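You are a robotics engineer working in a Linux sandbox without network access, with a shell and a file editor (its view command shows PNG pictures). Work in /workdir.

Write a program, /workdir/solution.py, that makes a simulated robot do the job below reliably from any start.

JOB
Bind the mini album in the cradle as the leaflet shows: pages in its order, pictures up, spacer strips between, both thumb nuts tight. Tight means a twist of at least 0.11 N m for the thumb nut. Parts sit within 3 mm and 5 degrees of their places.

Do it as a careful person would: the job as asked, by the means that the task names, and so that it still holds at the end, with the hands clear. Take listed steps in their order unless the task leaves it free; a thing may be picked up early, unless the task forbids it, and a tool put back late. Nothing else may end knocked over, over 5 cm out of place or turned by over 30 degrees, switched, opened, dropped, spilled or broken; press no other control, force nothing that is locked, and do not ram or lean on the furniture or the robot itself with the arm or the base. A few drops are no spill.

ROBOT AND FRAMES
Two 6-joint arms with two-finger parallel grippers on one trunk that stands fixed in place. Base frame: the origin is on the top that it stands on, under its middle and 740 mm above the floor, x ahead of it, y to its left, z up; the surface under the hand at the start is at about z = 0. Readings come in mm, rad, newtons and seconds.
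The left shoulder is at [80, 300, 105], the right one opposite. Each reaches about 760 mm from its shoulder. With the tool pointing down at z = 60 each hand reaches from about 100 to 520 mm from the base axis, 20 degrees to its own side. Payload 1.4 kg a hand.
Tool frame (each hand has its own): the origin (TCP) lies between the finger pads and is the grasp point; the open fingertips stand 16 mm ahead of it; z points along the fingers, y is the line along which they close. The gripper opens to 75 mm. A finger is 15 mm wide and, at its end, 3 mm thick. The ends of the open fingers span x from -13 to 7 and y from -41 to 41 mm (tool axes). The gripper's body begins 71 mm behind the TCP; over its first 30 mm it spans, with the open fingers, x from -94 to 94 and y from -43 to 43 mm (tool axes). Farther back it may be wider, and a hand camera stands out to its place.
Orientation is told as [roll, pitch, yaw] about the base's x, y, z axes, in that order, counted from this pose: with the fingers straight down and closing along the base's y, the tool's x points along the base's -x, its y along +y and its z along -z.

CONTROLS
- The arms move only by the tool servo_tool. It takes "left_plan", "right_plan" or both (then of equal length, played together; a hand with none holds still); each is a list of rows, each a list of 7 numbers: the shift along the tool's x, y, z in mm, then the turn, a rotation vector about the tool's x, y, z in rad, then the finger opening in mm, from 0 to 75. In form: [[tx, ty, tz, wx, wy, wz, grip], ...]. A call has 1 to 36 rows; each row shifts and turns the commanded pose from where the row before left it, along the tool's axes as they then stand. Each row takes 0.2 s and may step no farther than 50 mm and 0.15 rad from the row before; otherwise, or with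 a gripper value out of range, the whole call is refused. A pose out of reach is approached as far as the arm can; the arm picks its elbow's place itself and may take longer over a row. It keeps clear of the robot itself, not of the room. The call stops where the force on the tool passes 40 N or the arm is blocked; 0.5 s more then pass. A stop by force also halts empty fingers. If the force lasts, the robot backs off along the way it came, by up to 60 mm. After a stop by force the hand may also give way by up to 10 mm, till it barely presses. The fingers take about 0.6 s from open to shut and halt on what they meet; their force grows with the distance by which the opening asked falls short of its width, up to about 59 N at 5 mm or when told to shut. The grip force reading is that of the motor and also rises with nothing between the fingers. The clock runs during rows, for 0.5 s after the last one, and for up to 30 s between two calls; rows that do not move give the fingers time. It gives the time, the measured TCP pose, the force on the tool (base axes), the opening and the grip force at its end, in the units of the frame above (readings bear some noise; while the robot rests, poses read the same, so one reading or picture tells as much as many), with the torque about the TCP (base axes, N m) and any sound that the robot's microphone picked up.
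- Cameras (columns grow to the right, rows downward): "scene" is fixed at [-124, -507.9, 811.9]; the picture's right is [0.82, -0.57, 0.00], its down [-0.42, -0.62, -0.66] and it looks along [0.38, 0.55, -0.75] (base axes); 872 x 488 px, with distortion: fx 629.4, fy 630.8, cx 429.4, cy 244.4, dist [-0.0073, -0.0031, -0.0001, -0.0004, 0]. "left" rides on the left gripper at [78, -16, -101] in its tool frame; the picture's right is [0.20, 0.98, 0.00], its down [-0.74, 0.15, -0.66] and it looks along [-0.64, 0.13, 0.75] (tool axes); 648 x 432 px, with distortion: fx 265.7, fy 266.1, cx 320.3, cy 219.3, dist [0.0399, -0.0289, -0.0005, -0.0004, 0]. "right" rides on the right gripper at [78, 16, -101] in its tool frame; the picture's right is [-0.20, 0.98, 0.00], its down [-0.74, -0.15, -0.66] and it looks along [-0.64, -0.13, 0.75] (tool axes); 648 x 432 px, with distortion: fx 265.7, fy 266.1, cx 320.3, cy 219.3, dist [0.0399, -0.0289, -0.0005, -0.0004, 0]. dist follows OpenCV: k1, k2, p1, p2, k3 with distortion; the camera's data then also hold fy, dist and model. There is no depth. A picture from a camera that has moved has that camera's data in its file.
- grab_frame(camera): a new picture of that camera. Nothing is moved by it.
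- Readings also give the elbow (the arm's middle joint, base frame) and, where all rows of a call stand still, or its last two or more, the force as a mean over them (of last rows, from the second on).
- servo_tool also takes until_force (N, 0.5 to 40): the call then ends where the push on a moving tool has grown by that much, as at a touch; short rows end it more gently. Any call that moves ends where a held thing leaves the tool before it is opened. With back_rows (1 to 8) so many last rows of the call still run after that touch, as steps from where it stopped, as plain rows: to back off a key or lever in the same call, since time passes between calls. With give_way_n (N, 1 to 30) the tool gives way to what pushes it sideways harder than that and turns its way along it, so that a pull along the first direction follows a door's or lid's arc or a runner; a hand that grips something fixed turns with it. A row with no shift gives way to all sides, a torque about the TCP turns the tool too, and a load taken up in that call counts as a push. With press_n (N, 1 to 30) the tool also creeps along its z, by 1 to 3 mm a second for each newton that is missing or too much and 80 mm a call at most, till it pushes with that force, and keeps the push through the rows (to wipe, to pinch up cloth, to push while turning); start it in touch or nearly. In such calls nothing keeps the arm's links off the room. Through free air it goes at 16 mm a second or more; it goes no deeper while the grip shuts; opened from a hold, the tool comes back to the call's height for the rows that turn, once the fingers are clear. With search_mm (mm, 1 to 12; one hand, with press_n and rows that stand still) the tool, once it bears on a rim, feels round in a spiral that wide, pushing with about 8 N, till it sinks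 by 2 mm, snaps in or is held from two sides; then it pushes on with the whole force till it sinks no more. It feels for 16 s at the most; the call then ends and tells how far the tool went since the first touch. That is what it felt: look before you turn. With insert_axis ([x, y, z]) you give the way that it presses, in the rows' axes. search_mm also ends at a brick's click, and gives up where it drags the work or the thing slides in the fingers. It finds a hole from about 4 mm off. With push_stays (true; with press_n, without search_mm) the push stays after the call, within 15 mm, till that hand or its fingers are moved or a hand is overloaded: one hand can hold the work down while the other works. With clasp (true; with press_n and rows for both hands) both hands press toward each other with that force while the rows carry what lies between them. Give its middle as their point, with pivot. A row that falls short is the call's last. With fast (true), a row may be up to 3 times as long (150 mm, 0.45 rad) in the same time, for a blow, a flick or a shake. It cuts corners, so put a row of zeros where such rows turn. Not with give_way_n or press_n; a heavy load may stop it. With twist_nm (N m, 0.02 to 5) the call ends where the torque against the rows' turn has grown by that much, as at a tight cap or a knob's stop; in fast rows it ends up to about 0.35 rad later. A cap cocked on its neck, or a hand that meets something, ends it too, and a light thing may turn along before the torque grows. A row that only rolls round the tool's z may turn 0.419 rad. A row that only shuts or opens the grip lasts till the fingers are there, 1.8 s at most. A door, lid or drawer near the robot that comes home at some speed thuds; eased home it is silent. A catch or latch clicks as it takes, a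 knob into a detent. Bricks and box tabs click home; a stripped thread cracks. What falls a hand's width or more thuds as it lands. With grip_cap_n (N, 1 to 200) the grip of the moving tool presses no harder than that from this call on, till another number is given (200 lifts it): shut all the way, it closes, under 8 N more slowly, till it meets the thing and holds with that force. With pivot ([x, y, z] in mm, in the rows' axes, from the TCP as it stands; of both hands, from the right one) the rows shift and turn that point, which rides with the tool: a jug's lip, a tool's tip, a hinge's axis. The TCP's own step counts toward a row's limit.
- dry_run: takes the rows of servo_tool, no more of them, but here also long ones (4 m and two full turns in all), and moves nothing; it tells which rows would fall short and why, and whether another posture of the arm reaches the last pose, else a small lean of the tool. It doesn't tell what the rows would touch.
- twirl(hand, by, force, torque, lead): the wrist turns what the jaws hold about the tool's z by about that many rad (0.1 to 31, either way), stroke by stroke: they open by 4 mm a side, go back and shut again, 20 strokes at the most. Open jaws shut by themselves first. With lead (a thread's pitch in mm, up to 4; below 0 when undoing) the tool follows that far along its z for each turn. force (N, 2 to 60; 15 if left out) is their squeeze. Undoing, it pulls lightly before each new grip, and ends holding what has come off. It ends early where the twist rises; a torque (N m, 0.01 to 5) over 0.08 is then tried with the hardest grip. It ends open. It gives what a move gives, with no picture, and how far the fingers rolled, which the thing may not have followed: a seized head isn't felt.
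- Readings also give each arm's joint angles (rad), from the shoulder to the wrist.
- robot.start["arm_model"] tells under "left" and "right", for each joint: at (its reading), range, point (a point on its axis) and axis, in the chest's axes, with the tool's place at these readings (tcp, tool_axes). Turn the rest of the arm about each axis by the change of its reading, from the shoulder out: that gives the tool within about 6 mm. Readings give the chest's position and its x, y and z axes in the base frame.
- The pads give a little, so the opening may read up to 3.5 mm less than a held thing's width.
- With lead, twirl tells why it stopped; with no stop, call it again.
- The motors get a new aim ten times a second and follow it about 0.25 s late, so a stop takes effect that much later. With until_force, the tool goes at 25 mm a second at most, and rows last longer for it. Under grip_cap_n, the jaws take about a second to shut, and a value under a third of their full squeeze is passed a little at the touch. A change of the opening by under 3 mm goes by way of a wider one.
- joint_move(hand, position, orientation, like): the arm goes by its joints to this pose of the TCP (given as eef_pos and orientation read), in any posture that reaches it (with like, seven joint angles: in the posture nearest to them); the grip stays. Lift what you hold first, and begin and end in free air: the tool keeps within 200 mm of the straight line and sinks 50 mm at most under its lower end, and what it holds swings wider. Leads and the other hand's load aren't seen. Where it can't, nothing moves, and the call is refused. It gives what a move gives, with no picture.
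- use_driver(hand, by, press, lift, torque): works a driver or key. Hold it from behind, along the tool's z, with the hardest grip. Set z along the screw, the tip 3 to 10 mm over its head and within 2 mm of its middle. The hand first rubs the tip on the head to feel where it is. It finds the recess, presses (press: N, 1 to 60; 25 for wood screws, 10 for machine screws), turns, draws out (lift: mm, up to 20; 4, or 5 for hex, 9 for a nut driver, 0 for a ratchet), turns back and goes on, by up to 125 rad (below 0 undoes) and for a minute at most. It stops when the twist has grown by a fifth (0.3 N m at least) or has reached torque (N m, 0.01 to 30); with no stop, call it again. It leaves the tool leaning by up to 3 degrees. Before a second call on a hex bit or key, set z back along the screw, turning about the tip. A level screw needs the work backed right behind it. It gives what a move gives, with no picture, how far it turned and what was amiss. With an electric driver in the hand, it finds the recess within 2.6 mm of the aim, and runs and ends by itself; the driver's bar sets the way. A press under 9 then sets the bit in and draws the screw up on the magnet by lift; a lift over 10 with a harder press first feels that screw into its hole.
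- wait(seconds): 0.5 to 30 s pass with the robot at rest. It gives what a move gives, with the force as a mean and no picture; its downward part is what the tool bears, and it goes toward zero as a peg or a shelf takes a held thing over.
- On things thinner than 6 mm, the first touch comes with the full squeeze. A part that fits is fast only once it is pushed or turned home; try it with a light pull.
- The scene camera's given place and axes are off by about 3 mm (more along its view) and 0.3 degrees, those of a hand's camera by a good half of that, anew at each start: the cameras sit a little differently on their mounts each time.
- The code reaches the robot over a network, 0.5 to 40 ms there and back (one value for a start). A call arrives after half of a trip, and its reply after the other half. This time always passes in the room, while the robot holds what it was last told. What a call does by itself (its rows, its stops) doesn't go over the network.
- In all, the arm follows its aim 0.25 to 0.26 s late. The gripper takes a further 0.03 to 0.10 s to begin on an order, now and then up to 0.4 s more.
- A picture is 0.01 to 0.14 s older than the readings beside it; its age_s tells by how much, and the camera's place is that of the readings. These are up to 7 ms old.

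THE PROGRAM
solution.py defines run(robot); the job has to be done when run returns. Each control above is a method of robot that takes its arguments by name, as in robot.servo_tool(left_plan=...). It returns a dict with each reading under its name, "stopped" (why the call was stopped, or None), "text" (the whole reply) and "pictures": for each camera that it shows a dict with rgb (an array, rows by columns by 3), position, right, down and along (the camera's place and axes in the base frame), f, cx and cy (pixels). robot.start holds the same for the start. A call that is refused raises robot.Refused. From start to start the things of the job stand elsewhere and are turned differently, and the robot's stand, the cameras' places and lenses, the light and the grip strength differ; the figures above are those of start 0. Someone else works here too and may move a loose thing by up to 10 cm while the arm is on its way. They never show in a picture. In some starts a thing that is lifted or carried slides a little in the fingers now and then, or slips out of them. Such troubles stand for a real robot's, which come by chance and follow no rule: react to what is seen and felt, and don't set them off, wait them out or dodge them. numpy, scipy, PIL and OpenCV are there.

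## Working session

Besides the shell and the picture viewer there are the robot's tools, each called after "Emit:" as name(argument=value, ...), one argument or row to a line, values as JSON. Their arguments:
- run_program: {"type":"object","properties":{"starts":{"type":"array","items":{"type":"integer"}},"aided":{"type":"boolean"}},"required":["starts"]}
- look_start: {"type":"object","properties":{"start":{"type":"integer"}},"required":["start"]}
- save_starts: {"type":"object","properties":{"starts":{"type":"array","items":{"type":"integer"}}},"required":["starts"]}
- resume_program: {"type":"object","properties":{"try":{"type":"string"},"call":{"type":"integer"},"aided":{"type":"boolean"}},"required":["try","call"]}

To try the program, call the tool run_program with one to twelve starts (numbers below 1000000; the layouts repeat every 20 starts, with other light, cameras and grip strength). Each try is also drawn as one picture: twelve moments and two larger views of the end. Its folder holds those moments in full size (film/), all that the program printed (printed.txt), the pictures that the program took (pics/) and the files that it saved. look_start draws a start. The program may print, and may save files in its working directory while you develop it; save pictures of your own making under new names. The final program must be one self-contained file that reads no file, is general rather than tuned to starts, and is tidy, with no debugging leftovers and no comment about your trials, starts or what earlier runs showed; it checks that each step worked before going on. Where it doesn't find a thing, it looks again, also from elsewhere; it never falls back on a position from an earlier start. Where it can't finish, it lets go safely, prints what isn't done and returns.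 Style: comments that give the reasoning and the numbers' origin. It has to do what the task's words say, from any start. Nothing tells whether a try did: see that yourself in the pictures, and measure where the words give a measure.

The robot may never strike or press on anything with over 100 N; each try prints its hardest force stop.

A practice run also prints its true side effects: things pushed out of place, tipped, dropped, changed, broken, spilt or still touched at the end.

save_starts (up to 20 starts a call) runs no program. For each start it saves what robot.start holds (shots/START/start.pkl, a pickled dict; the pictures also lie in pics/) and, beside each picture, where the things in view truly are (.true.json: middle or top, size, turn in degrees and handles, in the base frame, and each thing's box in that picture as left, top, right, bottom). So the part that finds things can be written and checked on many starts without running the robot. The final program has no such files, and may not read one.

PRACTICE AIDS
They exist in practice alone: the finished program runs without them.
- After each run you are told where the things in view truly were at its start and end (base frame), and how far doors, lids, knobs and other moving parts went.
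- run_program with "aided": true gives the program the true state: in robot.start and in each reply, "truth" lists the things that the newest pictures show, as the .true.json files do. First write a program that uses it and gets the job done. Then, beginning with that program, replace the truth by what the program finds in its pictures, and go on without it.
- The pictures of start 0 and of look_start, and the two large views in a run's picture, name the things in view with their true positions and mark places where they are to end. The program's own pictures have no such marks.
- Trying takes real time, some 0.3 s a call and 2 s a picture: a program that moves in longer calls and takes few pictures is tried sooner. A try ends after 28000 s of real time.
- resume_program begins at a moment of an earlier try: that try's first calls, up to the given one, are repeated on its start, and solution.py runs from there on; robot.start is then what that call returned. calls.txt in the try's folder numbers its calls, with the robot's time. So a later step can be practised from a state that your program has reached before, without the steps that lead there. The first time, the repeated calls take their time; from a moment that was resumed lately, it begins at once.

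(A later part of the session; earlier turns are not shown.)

Emit:
run_program(
  starts=[20,21,22,23,24,25,26,28],
  aided=true,
)

```text
start 20: the program ran to its end; ended at 78 s after 60 calls; force stops 0; side effects: none; picture: runs/024_start20/film.png
truly, at the start (base frame, mm): binding cradle middle [230.0, 20.0, 23.0], turned -90.0 degrees; post cover middle [225.0, -295.0, 42.0], turned -90.0 degrees; spacer strip middle [182.0, -145.0, 22.0], turned -89.0 degrees; album page middle [335.0, 181.0, 23.0], turned -87.0 degrees; spacer strip middle [236.0, -145.0, 22.0], turned -92.0 degrees; album page middle [225.0, 331.0, 23.0], turned -89.0 degrees; spacer strip middle [290.0, -145.0, 22.0], turned -90.0 degrees; album page middle [335.0, 331.0, 23.0], turned -91.0 degrees; spacer strip middle [344.0, -145.0, 22.0], turned -88.0 degrees; album page middle [225.0, 181.0, 23.0], turned -93.0 degrees; spacer strip middle [398.0, -145.0, 22.0], turned -91.0 degrees; patterned cover middle [335.0, -295.0, 22.0], turned -92.0 degrees; thumb nut middle [360.0, 55.0, 14.0], turned 90.0 degrees; thumb nut middle [351.0, -30.0, 14.0], turned -4.0 degrees; drying rest middle [280.0, 335.0, 14.0], turned -90.0 degrees; drying rest middle [280.0, -295.0, 14.0], turned -90.0 degrees
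truly, at the end (base frame, mm): binding cradle middle [230.0, 20.0, 23.0], turned -90.0 degrees; post cover middle [231.0, 19.0, 54.0], turned -90.0 degrees; spacer strip middle [182.0, -145.0, 22.0], turned -89.0 degrees; album page middle [335.0, 181.0, 23.0], turned -87.0 degrees; spacer strip middle [236.0, -145.0, 22.0], turned -92.0 degrees; album page middle [225.0, 331.0, 23.0], turned -89.0 degrees; spacer strip middle [290.0, -145.0, 22.0], turned -90.0 degrees; album page middle [335.0, 331.0, 23.0], turned -91.0 degrees; spacer strip middle [344.0, -145.0, 22.0], turned -88.0 degrees; album page middle [225.0, 181.0, 23.0], turned -93.0 degrees; spacer strip middle [398.0, -145.0, 22.0], turned -91.0 degrees; patterned cover middle [335.0, -295.0, 22.0], turned -92.0 degrees; thumb nut middle [360.0, 55.0, 14.0], turned 90.0 degrees; thumb nut middle [351.0, -30.0, 14.0], turned -4.0 degrees; project board middle [290.0, 20.0, 4.0], turned -90.0 degrees; drying rest middle [280.0, 335.0, 14.0], turned -90.0 degrees
    ~~~~~~~~~~~~^^^^^^^^^^^^^^^^^^^^^^^^^^^^^
  File "solution.py", line 1706, in _logged_persist
    _persist(self, step, part)
    ~~~~~~~~^^^^^^^^^^^^^^^^^^
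  File "solution.py", line 1598, in persist
    return step(part)
  File "solution.py", line 1507, in stack
    down, view = self.see_seated(arm, part)
                 ~~~~~~~~~~~~~~~^^^^^^^^^^^
  File "solution.py", line 1487, in see_seated
    result = results[results[1].share > results[0].share + 0.03]
             ~~~~~~~^^^^^^^^^^^^^^^^^^^^^^^^^^^^^^^^^^^^^^^^^^^^
TypeError: list indices must be integers or slices, not numpy.bool

start 21: the program ran to its end; ended at 68 s after 50 calls; force stops 0; side effects: none; picture: runs/024_start21/film.png
truly, at the start (base frame, mm): binding cradle middle [248.0, 68.0, 23.0], turned 171.0 degrees; post cover middle [225.0, -245.0, 42.0], turned -90.0 degrees; spacer strip middle [182.0, -95.0, 22.0], turned -89.0 degrees; album page middle [335.0, 231.0, 23.0], turned -87.0 degrees; spacer strip middle [236.0, -95.0, 22.0], turned -92.0 degrees; album page middle [225.0, 381.0, 23.0], turned -89.0 degrees; spacer strip middle [290.0, -95.0, 22.0], turned -90.0 degrees; album page middle [335.0, 381.0, 23.0], turned -91.0 degrees; spacer strip middle [344.0, -95.0, 22.0], turned -88.0 degrees; album page middle [225.0, 231.0, 23.0], turned -93.0 degrees; spacer strip middle [398.0, -95.0, 22.0], turned -91.0 degrees; patterned cover middle [335.0, -245.0, 22.0], turned -92.0 degrees; thumb nut middle [360.0, 105.0, 14.0], turned 90.0 degrees; thumb nut middle [360.0, 35.0, 14.0], turned 90.0 degrees; drying rest middle [280.0, -245.0, 14.0], turned -90.0 degrees; drying rest middle [280.0, 235.0, 14.0], turned -90.0 degrees
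truly, at the end (base frame, mm): binding cradle middle [248.0, 68.0, 23.0], turned 171.0 degrees; post cover middle [247.0, 68.0, 54.0], turned -9.0 degrees; spacer strip middle [182.0, -95.0, 22.0], turned -89.0 degrees; album page middle [335.0, 231.0, 23.0], turned -87.0 degrees; spacer strip middle [236.0, -95.0, 22.0], turned -92.0 degrees; album page middle [225.0, 381.0, 23.0], turned -89.0 degrees; spacer strip middle [290.0, -95.0, 22.0], turned -90.0 degrees; album page middle [335.0, 381.0, 23.0], turned -91.0 degrees; spacer strip middle [344.0, -95.0, 22.0], turned -88.0 degrees; album page middle [225.0, 231.0, 23.0], turned -93.0 degrees; spacer strip middle [398.0, -95.0, 22.0], turned -91.0 degrees; patterned cover middle [335.0, -245.0, 22.0], turned -92.0 degrees; thumb nut middle [360.0, 105.0, 14.0], turned 90.0 degrees; thumb nut middle [360.0, 35.0, 14.0], turned 90.0 degrees; project board middle [290.0, 70.0, 4.0], turned -90.0 degrees; drying rest middle [280.0, 385.0, 14.0], turned -90.0 degrees
    ~~~~~~~~~~~~^^^^^^^^^^^^^^^^^^^^^^^^^^^^^
  File "solution.py", line 1706, in _logged_persist
    _persist(self, step, part)
    ~~~~~~~~^^^^^^^^^^^^^^^^^^
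  File "solution.py", line 1598, in persist
    return step(part)
  File "solution.py", line 1507, in stack
    down, view = self.see_seated(arm, part)
                 ~~~~~~~~~~~~~~~^^^^^^^^^^^
  File "solution.py", line 1487, in see_seated
    result = results[results[1].share > results[0].share + 0.03]
             ~~~~~~~^^^^^^^^^^^^^^^^^^^^^^^^^^^^^^^^^^^^^^^^^^^^
TypeError: list indices must be integers or slices, not numpy.bool

start 22: the program ran to its end; ended at 72 s after 52 calls; force stops 0; side effects: none; picture: runs/024_start22/film.png
truly, at the start (base frame, mm): binding cradle middle [230.0, -80.0, 23.0], turned -90.0 degrees; post cover middle [225.0, -395.0, 42.0], turned -90.0 degrees; spacer strip middle [182.0, -245.0, 22.0], turned -89.0 degrees; album page middle [335.0, 81.0, 23.0], turned -87.0 degrees; spacer strip middle [236.0, -245.0, 22.0], turned -92.0 degrees; album page middle [225.0, 231.0, 23.0], turned -89.0 degrees; spacer strip middle [290.0, -245.0, 22.0], turned -90.0 degrees; album page middle [335.0, 231.0, 23.0], turned -91.0 degrees; spacer strip middle [344.0, -245.0, 22.0], turned -88.0 degrees; album page middle [225.0, 81.0, 23.0], turned -93.0 degrees; spacer strip middle [398.0, -245.0, 22.0], turned -91.0 degrees; patterned cover middle [335.0, -395.0, 22.0], turned -92.0 degrees; thumb nut middle [351.0, -28.0, 14.0], turned 14.0 degrees; thumb nut middle [367.0, -130.0, 14.0], turned -36.0 degrees; drying rest middle [290.0, -245.0, 14.0], turned -90.0 degrees; drying rest middle [280.0, 235.0, 14.0], turned -90.0 degrees
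truly, at the end (base frame, mm): binding cradle middle [230.0, -80.0, 23.0], turned -90.0 degrees; post cover middle [230.0, -80.0, 54.0], turned -90.0 degrees; spacer strip middle [182.0, -245.0, 22.0], turned -89.0 degrees; album page middle [335.0, 81.0, 23.0], turned -87.0 degrees; spacer strip middle [236.0, -245.0, 22.0], turned -92.0 degrees; album page middle [225.0, 231.0, 23.0], turned -89.0 degrees; spacer strip middle [290.0, -245.0, 22.0], turned -90.0 degrees; album page middle [335.0, 231.0, 23.0], turned -91.0 degrees; spacer strip middle [344.0, -245.0, 22.0], turned -88.0 degrees; album page middle [225.0, 81.0, 23.0], turned -93.0 degrees; spacer strip middle [398.0, -245.0, 22.0], turned -91.0 degrees; patterned cover middle [335.0, -395.0, 22.0], turned -92.0 degrees; thumb nut middle [351.0, -28.0, 14.0], turned 14.0 degrees; thumb nut middle [367.0, -130.0, 14.0], turned -36.0 degrees; project board middle [290.0, -80.0, 4.0], turned -90.0 degrees; drying rest middle [280.0, 85.0, 14.0], turned -90.0 degrees
    ~~~~~~~~~~~~^^^^^^^^^^^^^^^^^^^^^^^^^^^^^
  File "solution.py", line 1706, in _logged_persist
    _persist(self, step, part)
    ~~~~~~~~^^^^^^^^^^^^^^^^^^
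  File "solution.py", line 1598, in persist
    return step(part)
  File "solution.py", line 1507, in stack
    down, view = self.see_seated(arm, part)
                 ~~~~~~~~~~~~~~~^^^^^^^^^^^
  File "solution.py", line 1487, in see_seated
    result = results[results[1].share > results[0].share + 0.03]
             ~~~~~~~^^^^^^^^^^^^^^^^^^^^^^^^^^^^^^^^^^^^^^^^^^^^
TypeError: list indices must be integers or slices, not numpy.bool

start 23: the program ran to its end; ended at 71 s after 56 calls; force stops 0; side effects: none; picture: runs/024_start23/film.png
truly, at the start (base frame, mm): binding cradle middle [280.0, 20.0, 23.0], turned -90.0 degrees; post cover middle [275.0, -295.0, 42.0], turned -90.0 degrees; spacer strip middle [232.0, -145.0, 22.0], turned -89.0 degrees; album page middle [385.0, 181.0, 23.0], turned -87.0 degrees; spacer strip middle [286.0, -145.0, 22.0], turned -92.0 degrees; album page middle [275.0, 331.0, 23.0], turned -89.0 degrees; spacer strip middle [340.0, -145.0, 22.0], turned -90.0 degrees; album page middle [385.0, 331.0, 23.0], turned -91.0 degrees; spacer strip middle [394.0, -145.0, 22.0], turned -88.0 degrees; album page middle [275.0, 181.0, 23.0], turned -93.0 degrees; spacer strip middle [448.0, -145.0, 22.0], turned -91.0 degrees; patterned cover middle [385.0, -295.0, 22.0], turned -92.0 degrees; thumb nut middle [410.0, 55.0, 14.0], turned 90.0 degrees; thumb nut middle [410.0, -15.0, 14.0], turned 90.0 degrees; drying rest middle [330.0, -295.0, 14.0], turned -90.0 degrees; drying rest middle [330.0, 335.0, 14.0], turned -90.0 degrees
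truly, at the end (base frame, mm): binding cradle middle [280.0, 20.0, 23.0], turned -90.0 degrees; post cover middle [281.0, 20.0, 54.0], turned -90.0 degrees; spacer strip middle [232.0, -145.0, 22.0], turned -89.0 degrees; album page middle [385.0, 181.0, 23.0], turned -87.0 degrees; spacer strip middle [286.0, -145.0, 22.0], turned -92.0 degrees; album page middle [275.0, 331.0, 23.0], turned -89.0 degrees; spacer strip middle [340.0, -145.0, 22.0], turned -90.0 degrees; album page middle [385.0, 331.0, 23.0], turned -91.0 degrees; spacer strip middle [394.0, -145.0, 22.0], turned -88.0 degrees; album page middle [275.0, 181.0, 23.0], turned -93.0 degrees; spacer strip middle [448.0, -145.0, 22.0], turned -91.0 degrees; patterned cover middle [385.0, -295.0, 22.0], turned -92.0 degrees; thumb nut middle [410.0, 55.0, 14.0], turned 90.0 degrees; thumb nut middle [410.0, -15.0, 14.0], turned 90.0 degrees; project board middle [340.0, 20.0, 4.0], turned -90.0 degrees; drying rest middle [330.0, 185.0, 14.0], turned -90.0 degrees
    ~~~~~~~~~~~~^^^^^^^^^^^^^^^^^^^^^^^^^^^^^
  File "solution.py", line 1706, in _logged_persist
    _persist(self, step, part)
    ~~~~~~~~^^^^^^^^^^^^^^^^^^
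  File "solution.py", line 1598, in persist
    return step(part)
  File "solution.py", line 1507, in stack
    down, view = self.see_seated(arm, part)
                 ~~~~~~~~~~~~~~~^^^^^^^^^^^
  File "solution.py", line 1487, in see_seated
    result = results[results[1].share > results[0].share + 0.03]
             ~~~~~~~^^^^^^^^^^^^^^^^^^^^^^^^^^^^^^^^^^^^^^^^^^^^
TypeError: list indices must be integers or slices, not numpy.bool

start 24: the program ran to its end; ended at 186 s after 136 calls; force stops 0; side effects: none; picture: runs/024_start24/film.png
truly, at the start (base frame, mm): binding cradle middle [280.0, 70.0, 23.0], turned -90.0 degrees; post cover middle [275.0, -245.0, 42.0], turned -90.0 degrees; spacer strip middle [232.0, -95.0, 22.0], turned -89.0 degrees; album page middle [385.0, 231.0, 23.0], turned -87.0 degrees; spacer strip middle [286.0, -95.0, 22.0], turned -92.0 degrees; album page middle [275.0, 381.0, 23.0], turned -89.0 degrees; spacer strip middle [340.0, -95.0, 22.0], turned -90.0 degrees; album page middle [385.0, 381.0, 23.0], turned -91.0 degrees; spacer strip middle [394.0, -95.0, 22.0], turned -88.0 degrees; album page middle [275.0, 231.0, 23.0], turned -93.0 degrees; spacer strip middle [448.0, -95.0, 22.0], turned -91.0 degrees; patterned cover middle [385.0, -245.0, 22.0], turned -92.0 degrees; thumb nut middle [410.0, 105.0, 14.0], turned 90.0 degrees; thumb nut middle [391.0, 34.0, 14.0], turned -76.0 degrees; drying rest middle [330.0, -245.0, 14.0], turned -90.0 degrees; drying rest middle [330.0, 235.0, 14.0], turned -90.0 degrees
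truly, at the end (base frame, mm): binding cradle middle [280.0, 70.0, 23.0], turned -90.0 degrees; post cover middle [279.0, 70.0, 54.0], turned -90.0 degrees; spacer strip middle [232.0, -95.0, 22.0], turned -89.0 degrees; album page middle [385.0, 231.0, 23.0], turned -87.0 degrees; spacer strip middle [286.0, -95.0, 22.0], turned -92.0 degrees; album page middle [275.0, 381.0, 23.0], turned -89.0 degrees; spacer strip middle [340.0, -95.0, 22.0], turned -90.0 degrees; album page middle [385.0, 381.0, 23.0], turned -91.0 degrees; spacer strip middle [394.0, -95.0, 22.0], turned -88.0 degrees; album page middle [275.0, 231.0, 23.0], turned -93.0 degrees; spacer strip middle [448.0, -95.0, 22.0], turned -91.0 degrees; patterned cover middle [385.0, -245.0, 22.0], turned -92.0 degrees; thumb nut middle [410.0, 105.0, 14.0], turned 90.0 degrees; thumb nut middle [391.0, 34.0, 14.0], turned -76.0 degrees; project board middle [340.0, 70.0, 4.0], turned -90.0 degrees; drying rest middle [340.0, -95.0, 14.0], turned -90.0 degrees
Trouble: the post cover caught on its way down.
Trouble: the post cover caught on its way down.
    ~~~~~~~~~~~~^^^^^^^^^^^^^^^^^^^^^^^^^^^^^
  File "solution.py", line 1706, in _logged_persist
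    _persist(self, step, part)
    ~~~~~~~~^^^^^^^^^^^^^^^^^^
  File "solution.py", line 1598, in persist
    return step(part)
  File "solution.py", line 1507, in stack
    down, view = self.see_seated(arm, part)
                 ~~~~~~~~~~~~~~~^^^^^^^^^^^
  File "solution.py", line 1487, in see_seated
    result = results[results[1].share > results[0].share + 0.03]
             ~~~~~~~^^^^^^^^^^^^^^^^^^^^^^^^^^^^^^^^^^^^^^^^^^^^
TypeError: list indices must be integers or slices, not numpy.bool

start 25: the program ran to its end; ended at 89 s after 82 calls; force stops 0; side effects: none; picture: runs/024_start25/film.png
truly, at the start (base frame, mm): binding cradle middle [280.0, 70.0, 23.0], turned -90.0 degrees; post cover middle [275.0, -245.0, 42.0], turned -90.0 degrees; spacer strip middle [232.0, -95.0, 22.0], turned -89.0 degrees; album page middle [385.0, 231.0, 23.0], turned -87.0 degrees; spacer strip middle [286.0, -95.0, 22.0], turned -92.0 degrees; album page middle [275.0, 381.0, 23.0], turned -89.0 degrees; spacer strip middle [340.0, -95.0, 22.0], turned -90.0 degrees; album page middle [385.0, 381.0, 23.0], turned -91.0 degrees; spacer strip middle [394.0, -95.0, 22.0], turned -88.0 degrees; album page middle [275.0, 231.0, 23.0], turned -93.0 degrees; spacer strip middle [448.0, -95.0, 22.0], turned -91.0 degrees; patterned cover middle [385.0, -245.0, 22.0], turned -92.0 degrees; thumb nut middle [410.0, 105.0, 14.0], turned 90.0 degrees; thumb nut middle [410.0, 35.0, 14.0], turned 90.0 degrees; drying rest middle [330.0, 235.0, 14.0], turned -90.0 degrees; drying rest middle [330.0, -245.0, 14.0], turned -90.0 degrees
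truly, at the end (base frame, mm): binding cradle middle [280.0, 70.0, 23.0], turned -90.0 degrees; post cover middle [280.0, 69.0, 54.0], turned -90.0 degrees; spacer strip middle [232.0, -95.0, 22.0], turned -89.0 degrees; album page middle [385.0, 231.0, 23.0], turned -87.0 degrees; spacer strip middle [286.0, -95.0, 22.0], turned -92.0 degrees; album page middle [275.0, 381.0, 23.0], turned -89.0 degrees; spacer strip middle [340.0, -95.0, 22.0], turned -90.0 degrees; album page middle [385.0, 381.0, 23.0], turned -91.0 degrees; spacer strip middle [394.0, -95.0, 22.0], turned -88.0 degrees; album page middle [275.0, 231.0, 23.0], turned -93.0 degrees; spacer strip middle [448.0, -95.0, 22.0], turned -91.0 degrees; patterned cover middle [385.0, -245.0, 22.0], turned -92.0 degrees; thumb nut middle [410.0, 105.0, 14.0], turned 90.0 degrees; thumb nut middle [410.0, 35.0, 14.0], turned 90.0 degrees; project board middle [340.0, 70.0, 4.0], turned -90.0 degrees; drying rest middle [330.0, 235.0, 14.0], turned -90.0 degrees
    ~~~~~~~~~~~~^^^^^^^^^^^^^^^^^^^^^^^^^^^^^
  File "solution.py", line 1706, in _logged_persist
    _persist(self, step, part)
    ~~~~~~~~^^^^^^^^^^^^^^^^^^
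  File "solution.py", line 1598, in persist
    return step(part)
  File "solution.py", line 1507, in stack
    down, view = self.see_seated(arm, part)
                 ~~~~~~~~~~~~~~~^^^^^^^^^^^
  File "solution.py", line 1487, in see_seated
    result = results[results[1].share > results[0].share + 0.03]
             ~~~~~~~^^^^^^^^^^^^^^^^^^^^^^^^^^^^^^^^^^^^^^^^^^^^
TypeError: list indices must be integers or slices, not numpy.bool

start 26: the program ran to its end; ended at 81 s after 70 calls; force stops 0; side effects: none; picture: runs/024_start26/film.png
truly, at the start (base frame, mm): binding cradle middle [230.0, 20.0, 23.0], turned -90.0 degrees; post cover middle [225.0, -295.0, 42.0], turned -90.0 degrees; spacer strip middle [182.0, -145.0, 22.0], turned -89.0 degrees; album page middle [335.0, 181.0, 23.0], turned -87.0 degrees; spacer strip middle [236.0, -145.0, 22.0], turned -92.0 degrees; album page middle [225.0, 331.0, 23.0], turned -89.0 degrees; spacer strip middle [290.0, -145.0, 22.0], turned -90.0 degrees; album page middle [335.0, 331.0, 23.0], turned -91.0 degrees; spacer strip middle [344.0, -145.0, 22.0], turned -88.0 degrees; album page middle [225.0, 181.0, 23.0], turned -93.0 degrees; spacer strip middle [398.0, -145.0, 22.0], turned -91.0 degrees; patterned cover middle [335.0, -295.0, 22.0], turned -92.0 degrees; thumb nut middle [360.0, 55.0, 14.0], turned 90.0 degrees; thumb nut middle [365.0, 3.0, 14.0], turned -169.0 degrees; drying rest middle [280.0, -295.0, 14.0], turned -90.0 degrees; drying rest middle [280.0, 335.0, 14.0], turned -90.0 degrees
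truly, at the end (base frame, mm): binding cradle middle [230.0, 20.0, 23.0], turned -90.0 degrees; post cover middle [230.0, 20.0, 54.0], turned -90.0 degrees; spacer strip middle [182.0, -145.0, 22.0], turned -89.0 degrees; album page middle [335.0, 181.0, 23.0], turned -87.0 degrees; album page middle [225.0, 331.0, 23.0], turned -89.0 degrees; spacer strip middle [290.0, -145.0, 22.0], turned -90.0 degrees; album page middle [335.0, 331.0, 23.0], turned -91.0 degrees; spacer strip middle [344.0, -145.0, 22.0], turned -88.0 degrees; album page middle [225.0, 181.0, 23.0], turned -93.0 degrees; spacer strip middle [398.0, -145.0, 22.0], turned -91.0 degrees; patterned cover middle [335.0, -295.0, 22.0], turned -92.0 degrees; thumb nut middle [360.0, 55.0, 14.0], turned 90.0 degrees; thumb nut middle [365.0, 3.0, 14.0], turned -169.0 degrees; project board middle [290.0, 20.0, 4.0], turned -90.0 degrees; drying rest middle [280.0, 335.0, 14.0], turned -90.0 degrees; drying rest middle [280.0, 185.0, 14.0], turned -90.0 degrees
    ~~~~~~~~~~~~^^^^^^^^^^^^^^^^^^^^^^^^^^^^^
  File "solution.py", line 1706, in _logged_persist
    _persist(self, step, part)
    ~~~~~~~~^^^^^^^^^^^^^^^^^^
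  File "solution.py", line 1598, in persist
    return step(part)
  File "solution.py", line 1507, in stack
    down, view = self.see_seated(arm, part)
                 ~~~~~~~~~~~~~~~^^^^^^^^^^^
  File "solution.py", line 1487, in see_seated
    result = results[results[1].share > results[0].share + 0.03]
             ~~~~~~~^^^^^^^^^^^^^^^^^^^^^^^^^^^^^^^^^^^^^^^^^^^^
TypeError: list indices must be integers or slices, not numpy.bool

start 28: the program ran to its end; ended at 69 s after 46 calls; force stops 0; side effects: none; picture: runs/024_start28/film.png
truly, at the start (base frame, mm): binding cradle middle [280.0, 70.0, 23.0], turned -90.0 degrees; post cover middle [275.0, -245.0, 42.0], turned -90.0 degrees; spacer strip middle [232.0, -95.0, 22.0], turned -89.0 degrees; album page middle [385.0, 231.0, 23.0], turned -87.0 degrees; spacer strip middle [286.0, -95.0, 22.0], turned -92.0 degrees; album page middle [275.0, 381.0, 23.0], turned -89.0 degrees; spacer strip middle [340.0, -95.0, 22.0], turned -90.0 degrees; album page middle [385.0, 381.0, 23.0], turned -91.0 degrees; spacer strip middle [394.0, -95.0, 22.0], turned -88.0 degrees; album page middle [275.0, 231.0, 23.0], turned -93.0 degrees; spacer strip middle [448.0, -95.0, 22.0], turned -91.0 degrees; patterned cover middle [385.0, -245.0, 22.0], turned -92.0 degrees; thumb nut middle [410.0, 105.0, 14.0], turned 90.0 degrees; thumb nut middle [410.0, 35.0, 14.0], turned 90.0 degrees; drying rest middle [330.0, -245.0, 14.0], turned -90.0 degrees; drying rest middle [330.0, 235.0, 14.0], turned -90.0 degrees
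truly, at the end (base frame, mm): binding cradle middle [280.0, 70.0, 23.0], turned -90.0 degrees; post cover middle [280.0, 70.0, 54.0], turned -90.0 degrees; spacer strip middle [232.0, -95.0, 22.0], turned -89.0 degrees; album page middle [385.0, 231.0, 23.0], turned -87.0 degrees; album page middle [275.0, 381.0, 23.0], turned -89.0 degrees; spacer strip middle [340.0, -95.0, 22.0], turned -90.0 degrees; album page middle [385.0, 381.0, 23.0], turned -91.0 degrees; spacer strip middle [394.0, -95.0, 22.0], turned -88.0 degrees; album page middle [275.0, 231.0, 23.0], turned -93.0 degrees; spacer strip middle [448.0, -95.0, 22.0], turned -91.0 degrees; patterned cover middle [385.0, -245.0, 22.0], turned -92.0 degrees; thumb nut middle [410.0, 105.0, 14.0], turned 90.0 degrees; thumb nut middle [410.0, 35.0, 14.0], turned 90.0 degrees; project board middle [340.0, 70.0, 4.0], turned -90.0 degrees; drying rest middle [340.0, -95.0, 14.0], turned -90.0 degrees; drying rest middle [330.0, 235.0, 14.0], turned -90.0 degrees
    ~~~~~~~~~~~~^^^^^^^^^^^^^^^^^^^^^^^^^^^^^
  File "solution.py", line 1706, in _logged_persist
    _persist(self, step, part)
    ~~~~~~~~^^^^^^^^^^^^^^^^^^
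  File "solution.py", line 1598, in persist
    return step(part)
  File "solution.py", line 1507, in stack
    down, view = self.see_seated(arm, part)
                 ~~~~~~~~~~~~~~~^^^^^^^^^^^
  File "solution.py", line 1487, in see_seated
    result = results[results[1].share > results[0].share + 0.03]
             ~~~~~~~^^^^^^^^^^^^^^^^^^^^^^^^^^^^^^^^^^^^^^^^^^^^
TypeError: list indices must be integers or slices, not numpy.bool
```

```bash
cd /workdir; sed -n 1,200p runs/024_start24/notes.txt | cut -c1-190 | grep -v "found" | head -90
```

```text
#10 c20 36s ['red page', 'green page', 'yellow page', 'blue page']
#10 c20 36s album option 89.86 0.03
#10 c20 36s album option -90.14 0.03
#10 c20 36s STATE 20 post cover
#10 c20 36s PLAN post cover right 0.01 [ 1. -0. 0.]
#11 c23 44s lying post cover True 0.93 346 [-0.21 0.21 -0.05 -0.03 -0.07 -0.04]
#12 c25 48s lying post cover True 0.91 325 [-0.02 0. -0.04 -0.04 -0.09 -0.01]
#12 c25 48s grasp error [ 0. -0.66 -5.84]
#13 c27 49s lying post cover True 0.90 302 [-0. 0.02 -0.03 0.01 -0.04 0. ]
#13 c27 49s grasp error [ 0.58 0.01 -0.09]
#13 c28 50s shut 59.30 26.3
#14 c30 51s held post cover True 0.86 270 [-0.42 -0.01 0.06 -0.02 -0.23 0.11] 59.30 [ 0.2 -0.3 -3.5]
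#15 c32 56s held post cover True 0.85 269 [ 0.3 -0.01 -0.06 0.23 0.11 0.03] 59.30 [2.7 7.4 1.5]
#15 c32 56s cradle 0.91 183 [ 0.08 -0.07 0. -0. -0. 0.1 ]
#16 c34 58s held post cover True 0.83 269 [-0.1 0.02 -0.04 -0.14 0.05 0.02] 59.30 [0.9 3.4 1.8]
#16 c34 58s guide 1.70 [14.48 14.96] False
#17 c36 59s held post cover True 0.83 269 [ 0.11 -0.01 -0.02 0.14 -0.08 -0.01] 59.30 [-3.4 -7.4 -1.4]
#17 c36 59s guide 0.53 [12.07 11.96] False
#18 c38 60s held post cover True 0.86 270 [ 0.03 -0.02 0.19 0.05 0.19 0.02] 59.30 [0.7 1.4 0.6]
#18 c38 60s guide 0.40 [8.45 8.71] False
#19 c40 61s held post cover True 0.84 279 [-0.52 -0. 0.13 -0.36 -2.6 -0.08] 59.30 [3.6 7.6 6.7]
#19 c40 61s guide 1.14 [5.69 0.39] False
#20 c42 63s held post cover True 0.83 275 [ 0.15 -0. -0.84 0.68 -0.92 0.07] 59.30 [-2.2 -3.8 -3.3]
#20 c42 63s guide 1.62 [15.81 8.55] False
#21 c44 64s held post cover True 0.90 278 [ 0.13 0.01 0.76 -0.36 0.78 -0.03] 59.30 [-4. -9.1 -2.5]
#21 c44 64s guide 1.47 [10.35 10.4 ] False
#22 c46 65s held post cover True 0.90 278 [ 0.02 0.01 -0.11 0.04 0.02 0.01] 59.30 [5. 8. 1.]
#22 c46 65s guide 2.57 [5.24 6.39] False
#23 c48 66s held post cover True 0.86 279 [-0.09 -0.01 0.12 -0.12 0.03 -0.01] 59.30 [-2.7 -6.4 -2.3]
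#23 c48 66s guide 0.72 [11.87 12.34] False
#24 c50 68s held post cover True 0.90 278 [ 0.13 0.01 -0.14 0.04 0.11 0.01] 59.30 [-0.9 -3.2 -1.9]
#24 c50 68s guide 2.80 [6.36 7.98] False
#25 c52 69s held post cover True 0.85 279 [-0.15 -0. 0.1 -0.07 -0.12 -0.01] 59.30 [-3. -7.7 -1.7]
#25 c52 69s guide 1.19 [12.64 13.21] False
#26 c54 70s held post cover True 0.89 278 [ 0.11 -0.01 -0.02 0.16 0.02 0.01] 59.30 [4. 7.8 0.4]
#26 c54 70s guide 3.47 [6.28 7.84] False
#26 c55 72s TROUBLE the post cover caught on its way down
#32 c69 91s cradle 0.68 690 [-0.17 0.04 -0.21 -0.09 -0.04 -0.03]
#33 c72 115s held post cover True 0.89 293 [-0.16 -0.05 7.07 0.19 -3.63 -0.09] 59.20 [2.6 9.3 2.5]
#33 c72 115s cradle 0.85 185 [ 0.05 -0.03 0. 0. -0. -0.01]
#34 c74 116s held post cover True 0.88 294 [ 0.03 0.02 -0.04 -0.03 0.02 0.03] 59.20 [1.6 3.4 1.2]
#34 c74 116s guide 0.91 [14.11 13.34] False
#35 c76 118s held post cover True 0.88 294 [ 0.01 -0. 0.02 0.05 0.05 -0. ] 59.20 [ -4.2 -10.9 -3.1]
#35 c76 118s guide 1.16 [8.69 8.19] False
#36 c78 119s held post cover True 0.91 296 [-0.18 -0.01 0.22 -0.09 -2.27 -0.01] 59.20 [-3.1 -7.3 -0.7]
#36 c78 119s guide 1.38 [8.45 3.17] False
#37 c80 120s held post cover True 0.87 296 [-0.02 0.01 -0.02 -0.08 -0.04 -0.02] 59.20 [ -3.9 -10.3 -2.1]
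#37 c80 120s guide 2.75 [15.3 10.09] False
#38 c82 122s held post cover True 0.88 296 [ 0.03 -0.01 0.02 0.12 0.04 0.02] 59.20 [-1. -3.9 -1.7]
#38 c82 122s guide 2.15 [10.07 8.4 ] False
#39 c84 123s held post cover True 0.88 296 [ 0.01 0. -0.01 -0.01 0. -0. ] 59.20 [1. 0.4 1.9]
#39 c84 123s guide 1.88 [7.41 6.16] False
#40 c86 124s held post cover True 0.89 296 [-0.01 0. 0.01 -0.01 -0.01 -0.01] 59.20 [ 4.3 10.6 0.7]
#40 c86 124s guide 3.01 [11.45 10.11] False
#41 c88 125s held post cover True 0.92 295 [-0. -0.02 -0.03 -0. 0.41 0.02] 59.20 [4.6 9.8 5.6]
#41 c88 125s guide 2.64 [8.44 8.66] False
#42 c90 126s held post cover True 0.89 295 [-0. 0.01 -0.03 -0.01 0. -0.01] 59.20 [-3.7 -9.4 -1. ]
#42 c90 126s guide 1.74 [7.42 8.67] False
#43 c92 127s held post cover True 0.91 293 [ 0.17 0.01 -0.34 0. 2.37 -0.02] 59.20 [2.9 8.6 5.7]
#43 c92 127s guide 1.84 [3.16 8.74] False
#44 c94 128s held post cover True 0.87 293 [ 0.03 0. 0.05 -0.01 0.1 -0.01] 59.20 [ 1.3 1. -1.3]
#44 c94 128s guide 3.32 [ 8.64 12.68] False
#45 c96 130s held post cover True 0.87 293 [ 0.02 0.01 -0.04 -0.01 0. 0.02] 59.20 [2.8 9.4 2.4]
#45 c96 130s guide 1.43 [7.19 8.81] False
#46 c98 131s held post cover True 0.91 292 [ 0.06 0. -0.15 -0.08 1.26 -0.02] 59.20 [1.5 2.5 1.5]
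#46 c98 131s guide 1.69 [5.86 8.75] False
#46 c99 132s TROUBLE the post cover caught on its way down
#52 c113 151s cradle 0.68 700 [-0.24 0.08 -0.21 -0.08 -0.05 -0.06]
#53 c116 172s held post cover True 0.90 302 [-0.1 -0.02 2.75 0.05 -0.73 0. ] 59.20 [-0.1 1.1 1.6]
#53 c116 172s cradle 0.96 187 [-0.13 -0.12 0. 0. 0. 0.06]
#54 c118 174s held post cover True 0.81 302 [ 0.07 0.04 -0.07 -0.04 0.05 0.02] 59.20 [ 3.6 10.3 0.7]
#54 c118 174s guide 1.25 [9.58 9.69] False
#55 c120 175s held post cover True 0.91 302 [-0.02 -0. 0.01 -0. -0.03 -0.02] 59.20 [-4.5 -8.3 -2.2]
#55 c120 175s guide 1.52 [7.04 6.77] False
#56 c122 176s held post cover True 0.88 302 [-0.03 0. 0.06 -0.01 -0.02 -0.01] 59.20 [-4. -8.9 -4.2]
#56 c122 176s guide 2.88 [12.63 11.62] False
#57 c124 178s held post cover True 0.85 302 [ 0.16 -0. -0.19 0.14 0.07 0.02] 59.20 [-1.8 -5.2 -1.8]
#57 c124 178s guide 0.78 [5.69 5.95] False
#58 c126 179s held post cover True 0.85 302 [-0.19 -0.02 0.18 -0.11 -0.06 -0.02] 59.20 [-2.5 -7.4 -2.6]
#58 c126 179s guide 0.79 [6.22 6.21] False
#59 c128 180s held post cover True 0.86 302 [ 0.13 -0. -0.22 0.1 0.06 0.06] 59.20 [ 4.5 10.6 1.1]
#59 c128 180s guide 0.56 [3.57 3.9 ] False
#60 c130 181s held post cover True 0.83 302 [-0.1 -0. 0.08 -0.05 -0.09 -0.04] 59.20 [ -5.8 -11.1 -1.8]
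#60 c130 181s guide 0.76 [2.52 2.22] False
#61 c132 182s held post cover True 0.85 302 [ 0.19 0. -0.21 0.11 0.36 0.03] 59.20 [2.1 8.4 8.5]
#61 c132 182s guide 0.49 [1.69 1.79] True
#62 c136 186s STATE 136 end
```

```bash
cd /workdir; ls runs/024_start24; sed -n 34,56p runs/024_start24/calls.txt | cut -c1-260; grep -h "guide" runs/024_start2[0123568]/notes.txt | cut -c1-80
```

```text
calls.txt
film
film.png
notes.txt
pics
printed.txt
solution.py
state_136.pkl
state_20.pkl
views00.pkl
34 57.8 s grab_frame
35 58.9 s servo_tool
36 58.9 s grab_frame
37 60.0 s servo_tool
38 60.0 s grab_frame
39 61.3 s servo_tool
40 61.3 s grab_frame
41 62.8 s servo_tool
42 62.8 s grab_frame
43 63.9 s servo_tool
44 63.9 s grab_frame
45 65.0 s servo_tool
46 65.0 s grab_frame
47 66.1 s servo_tool
48 66.1 s grab_frame
49 68.0 s servo_tool
50 68.0 s grab_frame
51 69.0 s servo_tool
52 69.1 s grab_frame
53 70.5 s servo_tool
54 70.5 s grab_frame
55 71.6 s servo_tool
56 73.1 s servo_tool
#16 c34 59s guide 2.27 [14.45 14.08] False
#17 c36 60s guide 1.21 [9.81 9.82] False
#18 c38 61s guide 1.04 [9.43 8.37] False
#19 c40 62s guide 1.27 [6.36 7.31] False
#20 c42 63s guide 1.52 [7.77 9.18] False
#21 c44 64s guide 0.53 [7.52 8.23] False
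#22 c46 66s guide 1.81 [0.74 6.23] False
#23 c48 68s guide 0.86 [ 8.5 13.47] False
#24 c50 69s guide 2.41 [7.83 8.78] False
#25 c52 70s guide 0.60 [7.71 8.14] False
#26 c54 72s guide 0.67 [3.51 2.95] False
#27 c56 73s guide 0.51 [0.18 0.57] False
#16 c34 58s guide 0.71 [14.17 14.18] False
#17 c36 59s guide 0.57 [10.73 10.7 ] False
#18 c38 60s guide 0.98 [8.19 8.25] False
#19 c40 61s guide 0.82 [6.21 6.1 ] False
#20 c42 62s guide 0.50 [6.89 6.92] False
#21 c44 63s guide 0.37 [3.07 3.06] False
#22 c46 64s guide 0.56 [0.46 0.54] False
#16 c34 60s guide 1.27 [12.87 12.78] False
#17 c36 62s guide 0.81 [10.68 10.53] False
#18 c38 63s guide 1.13 [7.54 7.68] False
#19 c40 64s guide 1.17 [6.25 6.88] False
#20 c42 64s guide 1.11 [6.41 6.55] False
#21 c44 65s guide 0.58 [8.26 7.8 ] False
#22 c46 66s guide 0.47 [3.01 2.2 ] False
#23 c48 67s guide 0.53 [0.39 0.94] False
#16 c34 56s guide 1.90 [13.54 13.78] False
#17 c36 58s guide 0.86 [11.45 11.09] False
#18 c38 59s guide 0.34 [7.43 7.97] False
#19 c40 60s guide 0.97 [0.14 6.18] False
#20 c42 62s guide 0.82 [ 7.24 13.2 ] False
#21 c44 63s guide 1.57 [7.99 9.36] False
#22 c46 64s guide 0.45 [9.01 8.24] False
#23 c48 65s guide 0.54 [2.8 1.9] False
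#24 c50 66s guide 0.43 [1.03 0.83] False
#25 c52 67s guide 0.45 [0.43 0.75] False
#16 c34 58s guide 2.29 [13.28 13.34] False
#17 c36 60s guide 1.77 [6.52 6.64] False
#18 c38 61s guide 0.44 [11.21 10.98] False
#19 c40 62s guide 1.96 [9.07 8.89] False
#20 c42 64s guide 2.28 [4.77 6.79] False
#21 c44 65s guide 2.44 [7.33 9.8 ] False
#22 c46 66s guide 2.18 [12.12 11.63] False
#23 c48 67s guide 1.04 [8.72 8.88] False
#24 c50 68s guide 0.49 [7.46 8.25] False
#25 c52 69s guide 2.01 [0.25 6.42] False
#26 c54 72s guide 3.36 [ 8.34 13.24] False
#27 c56 73s guide 1.39 [8.03 9.93] False
#28 c58 74s guide 0.47 [7.36 7.93] False
#29 c60 75s guide 0.87 [5.84 4.91] False
#30 c62 76s guide 0.90 [5.84 4.86] False
#31 c64 77s guide 1.99 [8.55 7.86] False
#32 c66 78s guide 0.55 [5.56 6.26] False
#33 c68 80s guide 0.86 [1.14 1.48] False
#34 c70 81s guide 0.73 [1.99 1.33] False
#35 c72 82s guide 0.25 [0.52 1.02] False
#36 c74 83s guide 0.26 [0.2 1.14] False
#37 c76 84s guide 0.27 [0.16 1.25] False
#38 c78 85s guide 0.29 [0.3 1.38] True
#16 c34 58s guide 0.47 [13.03 13.33] False
#17 c36 59s guide 0.72 [ 9.64 10.01] False
#18 c38 60s guide 0.77 [5.29 5.76] False
#19 c40 61s guide 0.84 [7.19 6.78] False
#20 c42 62s guide 0.93 [9.12 8.56] False
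#21 c44 63s guide 0.28 [7.97 7.68] False
#22 c46 64s guide 0.82 [0.25 5.95] False
#23 c48 67s guide 0.92 [ 6.4 12.51] False
#24 c50 68s guide 1.11 [ 9.42 15.69] False
#25 c52 69s guide 1.19 [10.85 11.78] False
#26 c54 70s guide 1.14 [9.66 9.73] False
#27 c56 71s guide 1.21 [8.98 8.91] False
#28 c58 72s guide 1.09 [6.62 6.61] False
#29 c60 73s guide 0.45 [6.72 6.37] False
#30 c62 74s guide 0.92 [2.84 2.33] False
#31 c64 75s guide 0.96 [1.27 0.39] False
#32 c66 77s guide 0.61 [0.36 0.6 ] False
#16 c34 59s guide 1.31 [13.13 13.15] False
#17 c36 61s guide 1.19 [10.8 10.94] False
#18 c38 62s guide 1.16 [4.01 3.69] False
#19 c40 63s guide 0.83 [3.13 3.36] False
#20 c42 65s guide 0.24 [0.57 0.54] False
```

```bash
cd /workdir; cat dev/friction0.py; grep -l "friction\|DEAD" runs/*/solution.py | head -0; for r in runs/00[7-9]* runs/01[0-4]*; do echo $r $(ls $r | tr '\n' ' ' | cut -c1-120) $(wc -l < $r/printed.txt); done
```

```text
def run(robot):
    global ROBOT
    ROBOT = Counting(robot)
    job = Job(ROBOT)
    job.find_mat()
    arm = job.right
    job.travel(arm, job.station(arm, 20, 110))
    p0 = arm.read_pose()[:3, 3]; q0 = arm.joints
    def show(tag):
        note(tag, arm.read_pose()[:3, 3] - p0, np.round((arm.joints - q0) * 1e3).astype(int), arm.read('contact_force'))
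    show('arrived')
    for k in range(3):
        arm.reading = ROBOT.wait(seconds=0.5); show('wait')
    for k in range(6):
        arm.play([arm.command]); show('zero')
    note(arm.reading['text'])
    for k in range(3):
        arm.play([arm.command] * 4); show('zero4')
    for k in range(10):
        arm.play([raised(arm.command, -1)]); show('down1')
    for k in range(5):
        arm.play([raised(arm.command, -1), raised(arm.command, -2), raised(arm.command, -3)]); show('down3')
    for k in range(5):
        arm.play([raised(arm.command, 3)] * 3); show('up3+2')
    for k in range(8):
        arm.play([shift(x=1) @ arm.command]); show('x1')
    for k in range(8):
        arm.play([shift(x=-1) @ arm.command] * 3); show('x-1+2')
runs/007_start0 calls.txt film film.png notes.txt printed.txt solution.py state.pkl views.pkl 17
runs/008_start0 calls.txt film.png notes.txt printed.txt solution.py state_20.pkl state_41.pkl views.pkl 19
runs/009_start0 calls.txt film.png fr.pkl notes.txt printed.txt solution.py 0
runs/009_start4 calls.txt film.png fr.pkl notes.txt printed.txt solution.py 0
runs/010_start0 calls.txt film.png notes.txt printed.txt solution.py 0
runs/011_start0 calls.txt film.png notes.txt printed.txt solution.py state_20.pkl state_29.pkl views.pkl 11
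runs/012_start2 calls.txt film.png notes.txt printed.txt solution.py state_20.pkl state_31.pkl views.pkl 11
runs/012_start6 calls.txt film.png notes.txt printed.txt solution.py state_107.pkl state_139.pkl state_171.pkl state_197.pkl state_20.pk 17
runs/013_start2 calls.txt film.png notes.txt printed.txt solution.py views.pkl 6
runs/014_start2 calls.txt film.png notes.txt printed.txt solution.py views.pkl 0
```

```bash
cd /workdir; cut -c1-170 runs/010_start0/notes.txt | head -60; tail -42 runs/009_start0/solution.py
```

```text
#2 c4 4s arrived [0. 0. 0.] [0. 0. 0. 0. 0. 0.] [-6.2 -7.3 -2.8]
#2 c5 5s wait [0.1 0. 0.1] [0. 0. 0. 0. 0. 0.] [-3.6 -5.7 -2.5]
#2 c6 6s wait [0.1 0. 0.1] [ 0. 0. -2. 0. 0. 0.] [-3.7 -5.1 -2.8]
#2 c7 7s wait [0.2 0. 0.1] [ 0. 0. -2. 0. 0. 0.] [-4. -4.8 -2.6]
#2 c8 8s zero [0.2 0.1 0.1] [ 0. 0. -2. 0. 0. 0.] [-3.2 -4.7 -2.1]
#2 c9 8s zero [0.2 0.1 0.1] [ 0. 0. -2. 0. 0. 0.] [-3.7 -4.5 -1.9]
#2 c10 9s zero [0.2 0.1 0.1] [ 0. 0. -2. 0. 0. 0.] [-2.8 -4.5 -0.9]
#2 c11 10s zero [0.2 0.1 0.1] [ 0. 0. -2. 0. 0. 0.] [-3.2 -4. -1.4]
#2 c12 11s zero [0.2 0.1 0.1] [ 0. 2. -2. 0. 0. 0.] [-2.6 -3.9 -1.3]
#2 c13 11s zero [0.2 0.1 0.1] [ 0. 2. -2. 0. 0. 0.] [-2.7 -3.9 -1.3]
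#2 c13 11s clock: 11.3 left_eef_pos: [399.5, 297.4, 109.6] left_orientation: [-0.005, -0.009, 0.005] left_contact_force: [-0.4, 0.3, 0.4] left_mean force: [0.28, 0.06, 0.
#2 c14 13s zero4 [0.2 0.2 0.1] [ 0. 2. -2. 0. 0. 0.] [-2.4 -2.8 -1.8]
#2 c15 14s zero4 [0.3 0.2 0.1] [ 0. 2. -2. 0. 0. 0.] [-1.7 -3.6 -1.5]
#2 c16 15s zero4 [0.3 0.2 0.1] [ 0. 2. -2. 0. 0. 0.] [-1.7 -2.9 -0.8]
#2 c17 16s down1 [ 0. -0.2 -0.4] [0. 0. 2. 0. 0. 0.] [0.4 1. 1. ]
#2 c18 17s down1 [ 0. -0.1 -0.5] [0. 2. 0. 0. 0. 0.] [-1.6 -1.2 -0.4]
#2 c19 17s down1 [-0.3 -0.3 -2.6] [ 0. 0. 11. -286.5 0. 0. ] [3.5 4.2 2.3]
#2 c20 18s down1 [-0.4 -0.4 -2.8] [ 0. 0. 12. -286.5 0. 0. ] [0.9 0.4 0.9]
#2 c21 19s down1 [-0.6 -0.9 -4.9] [ 0. 0. 23. -802.2 0. 0. ] [4.3 5.8 3. ]
#2 c22 20s down1 [-0.5 -0.6 -6. ] [ 0. 0. 25. -974.1 0. 0. ] [1.3 2.9 1.7]
#2 c23 20s down1 [-0.6 -0.5 -6.5] [ 0. 0. 28. -1088.7 0. 0. ] [2.8 2.9 0.9]
#2 c24 21s down1 [-0.7 -0.8 -8.6] [ 0. 0. 37. -1489.8 0. 0. ] [-0.6 -0.2 0. ]
#2 c25 22s down1 [-0.4 -0.7 -9.6] [ 0. -2. 42. -1776.3 0. 0. ] [2.3 2.8 2.5]
#2 c26 22s down1 [-0.4 -0.7 -9.6] [ 0. -2. 42. -1776.3 0. 0. ] [2.9 3.7 2.1]
#2 c27 24s down3 [ -0.8 -1. -13.3] [ 0. -4. 61. -2693.1 0. 0. ] [3.2 4.8 2.1]
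#2 c28 25s down3 [ -1. -0.9 -16.5] [ 0. -5. 77. -3495.3 0. 0. ] [1.2 0.7 0.6]
#2 c29 26s down3 [ -1. -1.2 -19.1] [ 0. -7. 89. -4068.3 0. 0. ] [5. 8. 2.6]
#2 c30 27s down3 [ -1. -0.9 -22.5] [ 0. -7. 103. -4870.5 0. 0. ] [3.6 4.9 2.3]
#2 c31 28s down3 [ -1. -1. -25.4] [ 0. -7. 115. -5558.1 0. 0. ] [3.6 4.8 1.3]
#2 c32 29s up3+2 [ -0.5 0. -22.8] [ 0. -9. 105. -5157. 0. 0.] [-1.3 -2.2 -2.3]
#2 c33 30s up3+2 [ -0.2 0.2 -19. ] [ 0. -9. 89. -4469.4 0. 0. ] [-2.8 -2.7 -2.5]
#2 c34 31s up3+2 [ -0.2 0.1 -15.7] [ 0. -9. 77. -3781.8 0. 0. ] [-1.8 -3. -2.1]
#2 c35 32s up3+2 [ -0.5 -0.1 -12.8] [ 0. -7. 63. -2979.6 0. 0. ] [-2.5 -2.5 -2. ]
#2 c36 34s up3+2 [ 0. 0. -9.4] [ 0. -7. 47. -2349.3 0. 0. ] [-3.4 -4.5 -2.2]
#2 c37 34s x1 [ 0.7 -0.1 -10. ] [ -2. -5. 47. -2349.3 0. -114.6] [0.6 0.7 0.3]
#2 c38 35s x1 [ 1.3 -0.4 -9.6] [ -4. -4. 46. -2292. 0. -229.2] [-3.7 -3.9 -1.8]
#2 c39 36s x1 [ 1.9 -0.4 -9.2] [ -5. -2. 40. -2177.4 0. -229.2] [-4.3 -4.5 -2.3]
#2 c40 36s x1 [ 3.4 -0.5 -9.8] [ -7. 0. 37. -2062.8 0. -401.1] [-5.6 -5.7 -2.9]
#2 c41 37s x1 [ 3.9 -0.7 -10.2] [ -9. 2. 37. -2062.8 0. -515.7] [-3.6 -3.2 -1.5]
#2 c42 38s x1 [ 5.1 0.1 -9.5] [ -11. 7. 26. -1890.9 0. -515.7] [-3.4 -5.5 -2.1]
#2 c43 39s x1 [ 6.5 -0.2 -9.5] [ -14. 12. 18. -1661.7 0. -802.2] [-5.8 -6.9 -3.7]
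#2 c44 39s x1 [ 8. 0. -9.9] [ -16. 16. 14. -1661.7 0. -802.2] [-4.1 -5.5 -2.3]
#2 c45 40s x-1+2 [ 7.5 -0.4 -10.3] [ -14. 14. 19. -1661.7 0. -802.2] [1.1 3.1 0.9]
#2 c46 42s x-1+2 [ 6.3 -0.3 -10.4] [ -12. 14. 21. -1661.7 0. -802.2] [3. 3.8 1.3]
#2 c47 43s x-1+2 [ 5.1 -0.8 -11.2] [ -11. 12. 26. -1776.3 0. -802.2] [3.9 4.5 2. ]
#2 c48 44s x-1+2 [ 4.2 -1.2 -11. ] [ -11. 9. 32. -1776.3 0. -802.2] [4.1 3.9 1.4]
#2 c49 45s x-1+2 [ 3.1 -1.6 -11.4] [ -9. 7. 37. -1890.9 0. -802.2] [2.3 3.1 0. ]
#2 c50 46s x-1+2 [ 2. -1.1 -10.9] [ -5. 3. 40. -1948.2 0. -802.2] [3.8 4.7 0.9]
#2 c51 47s x-1+2 [ 1.7 -1.3 -10.8] [ -5. 2. 42. -1948.2 0. -802.2] [3.6 5. 1.6]
#2 c52 48s x-1+2 [ 0.5 -1. -10.9] [ -2. 0. 44. -1948.2 0. -687.6] [4.1 4.3 0.9]
        if isinstance(obj, Counting): return '@robot'
        if isinstance(obj, View): return '@none'
class _U(pickle.Unpickler):
    def persistent_load(self, pid):
        return ROBOT if pid == '@robot' else None if pid == '@none' else globals()[pid]
def save_state(job, tag=''):
    readings = [a.reading for a in job.arms]
    for a in job.arms: a.reading = {k: v for k, v in a.reading.items() if k != 'pictures'}
    _P(open('state_%d.pkl' % ROBOT.n, 'wb')).dump(job)
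    note('STATE', ROBOT.n, tag)
def load_state(run, call):
    return _U(open(f'/workdir/runs/{run}/state_{call}.pkl', 'rb')).load()
def true_of(thing):
    t = ROBOT.truth or []
    t = t['things'] if isinstance(t, dict) else t
    t = [x for x in t if x['name'].split()[-1] == thing.name.split()[-1]]
    if not t: return None
    x = min(t, key=lambda x: np.linalg.norm(np.array(x['centre'][:2]) - thing.pose[:2, 3]))
    return x['centre'], x['yaw'], x['tilt'], x['foot_top_z']


def run(robot):
    global ROBOT
    ROBOT = Counting(robot)
    job = Job(ROBOT)
    job.find_mat()
    out = []
    for arm in (job.right, job.left):
        for d in (280, 20):
            job.travel(arm, job.station(arm, d, 95))
            arm.look()
            q0, c0 = arm.joints, arm.command.copy()
            T0 = arm.chain.pose(q0)[0]
            for k, a in enumerate([4, 8, 12, 16, 20, 24, 20, 16, 12, 8, 4, 0, -4, -8, -12, -8, -4, 0, 4, 8, 12, 16, -8, 16, 0]):
                signs = np.array([1, 1, -1, 1, 1, 1])
                T = arm.chain.pose(q0 + signs * a * 1e-3)[0]
                arm.play([moved(c0, difference(T0, T))])
                cam = None
                if d == 20 and arm is job.right:
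                    cam = arm.look().pose @ inverse(arm.mount)
                out.append((arm.name, d, a, (arm.joints - q0) * signs, arm.joints, arm.read_pose(), cam, arm.read('contact_force'), arm.chain.__dict__))
    pickle.dump(out, open('fr.pkl', 'wb'))
```

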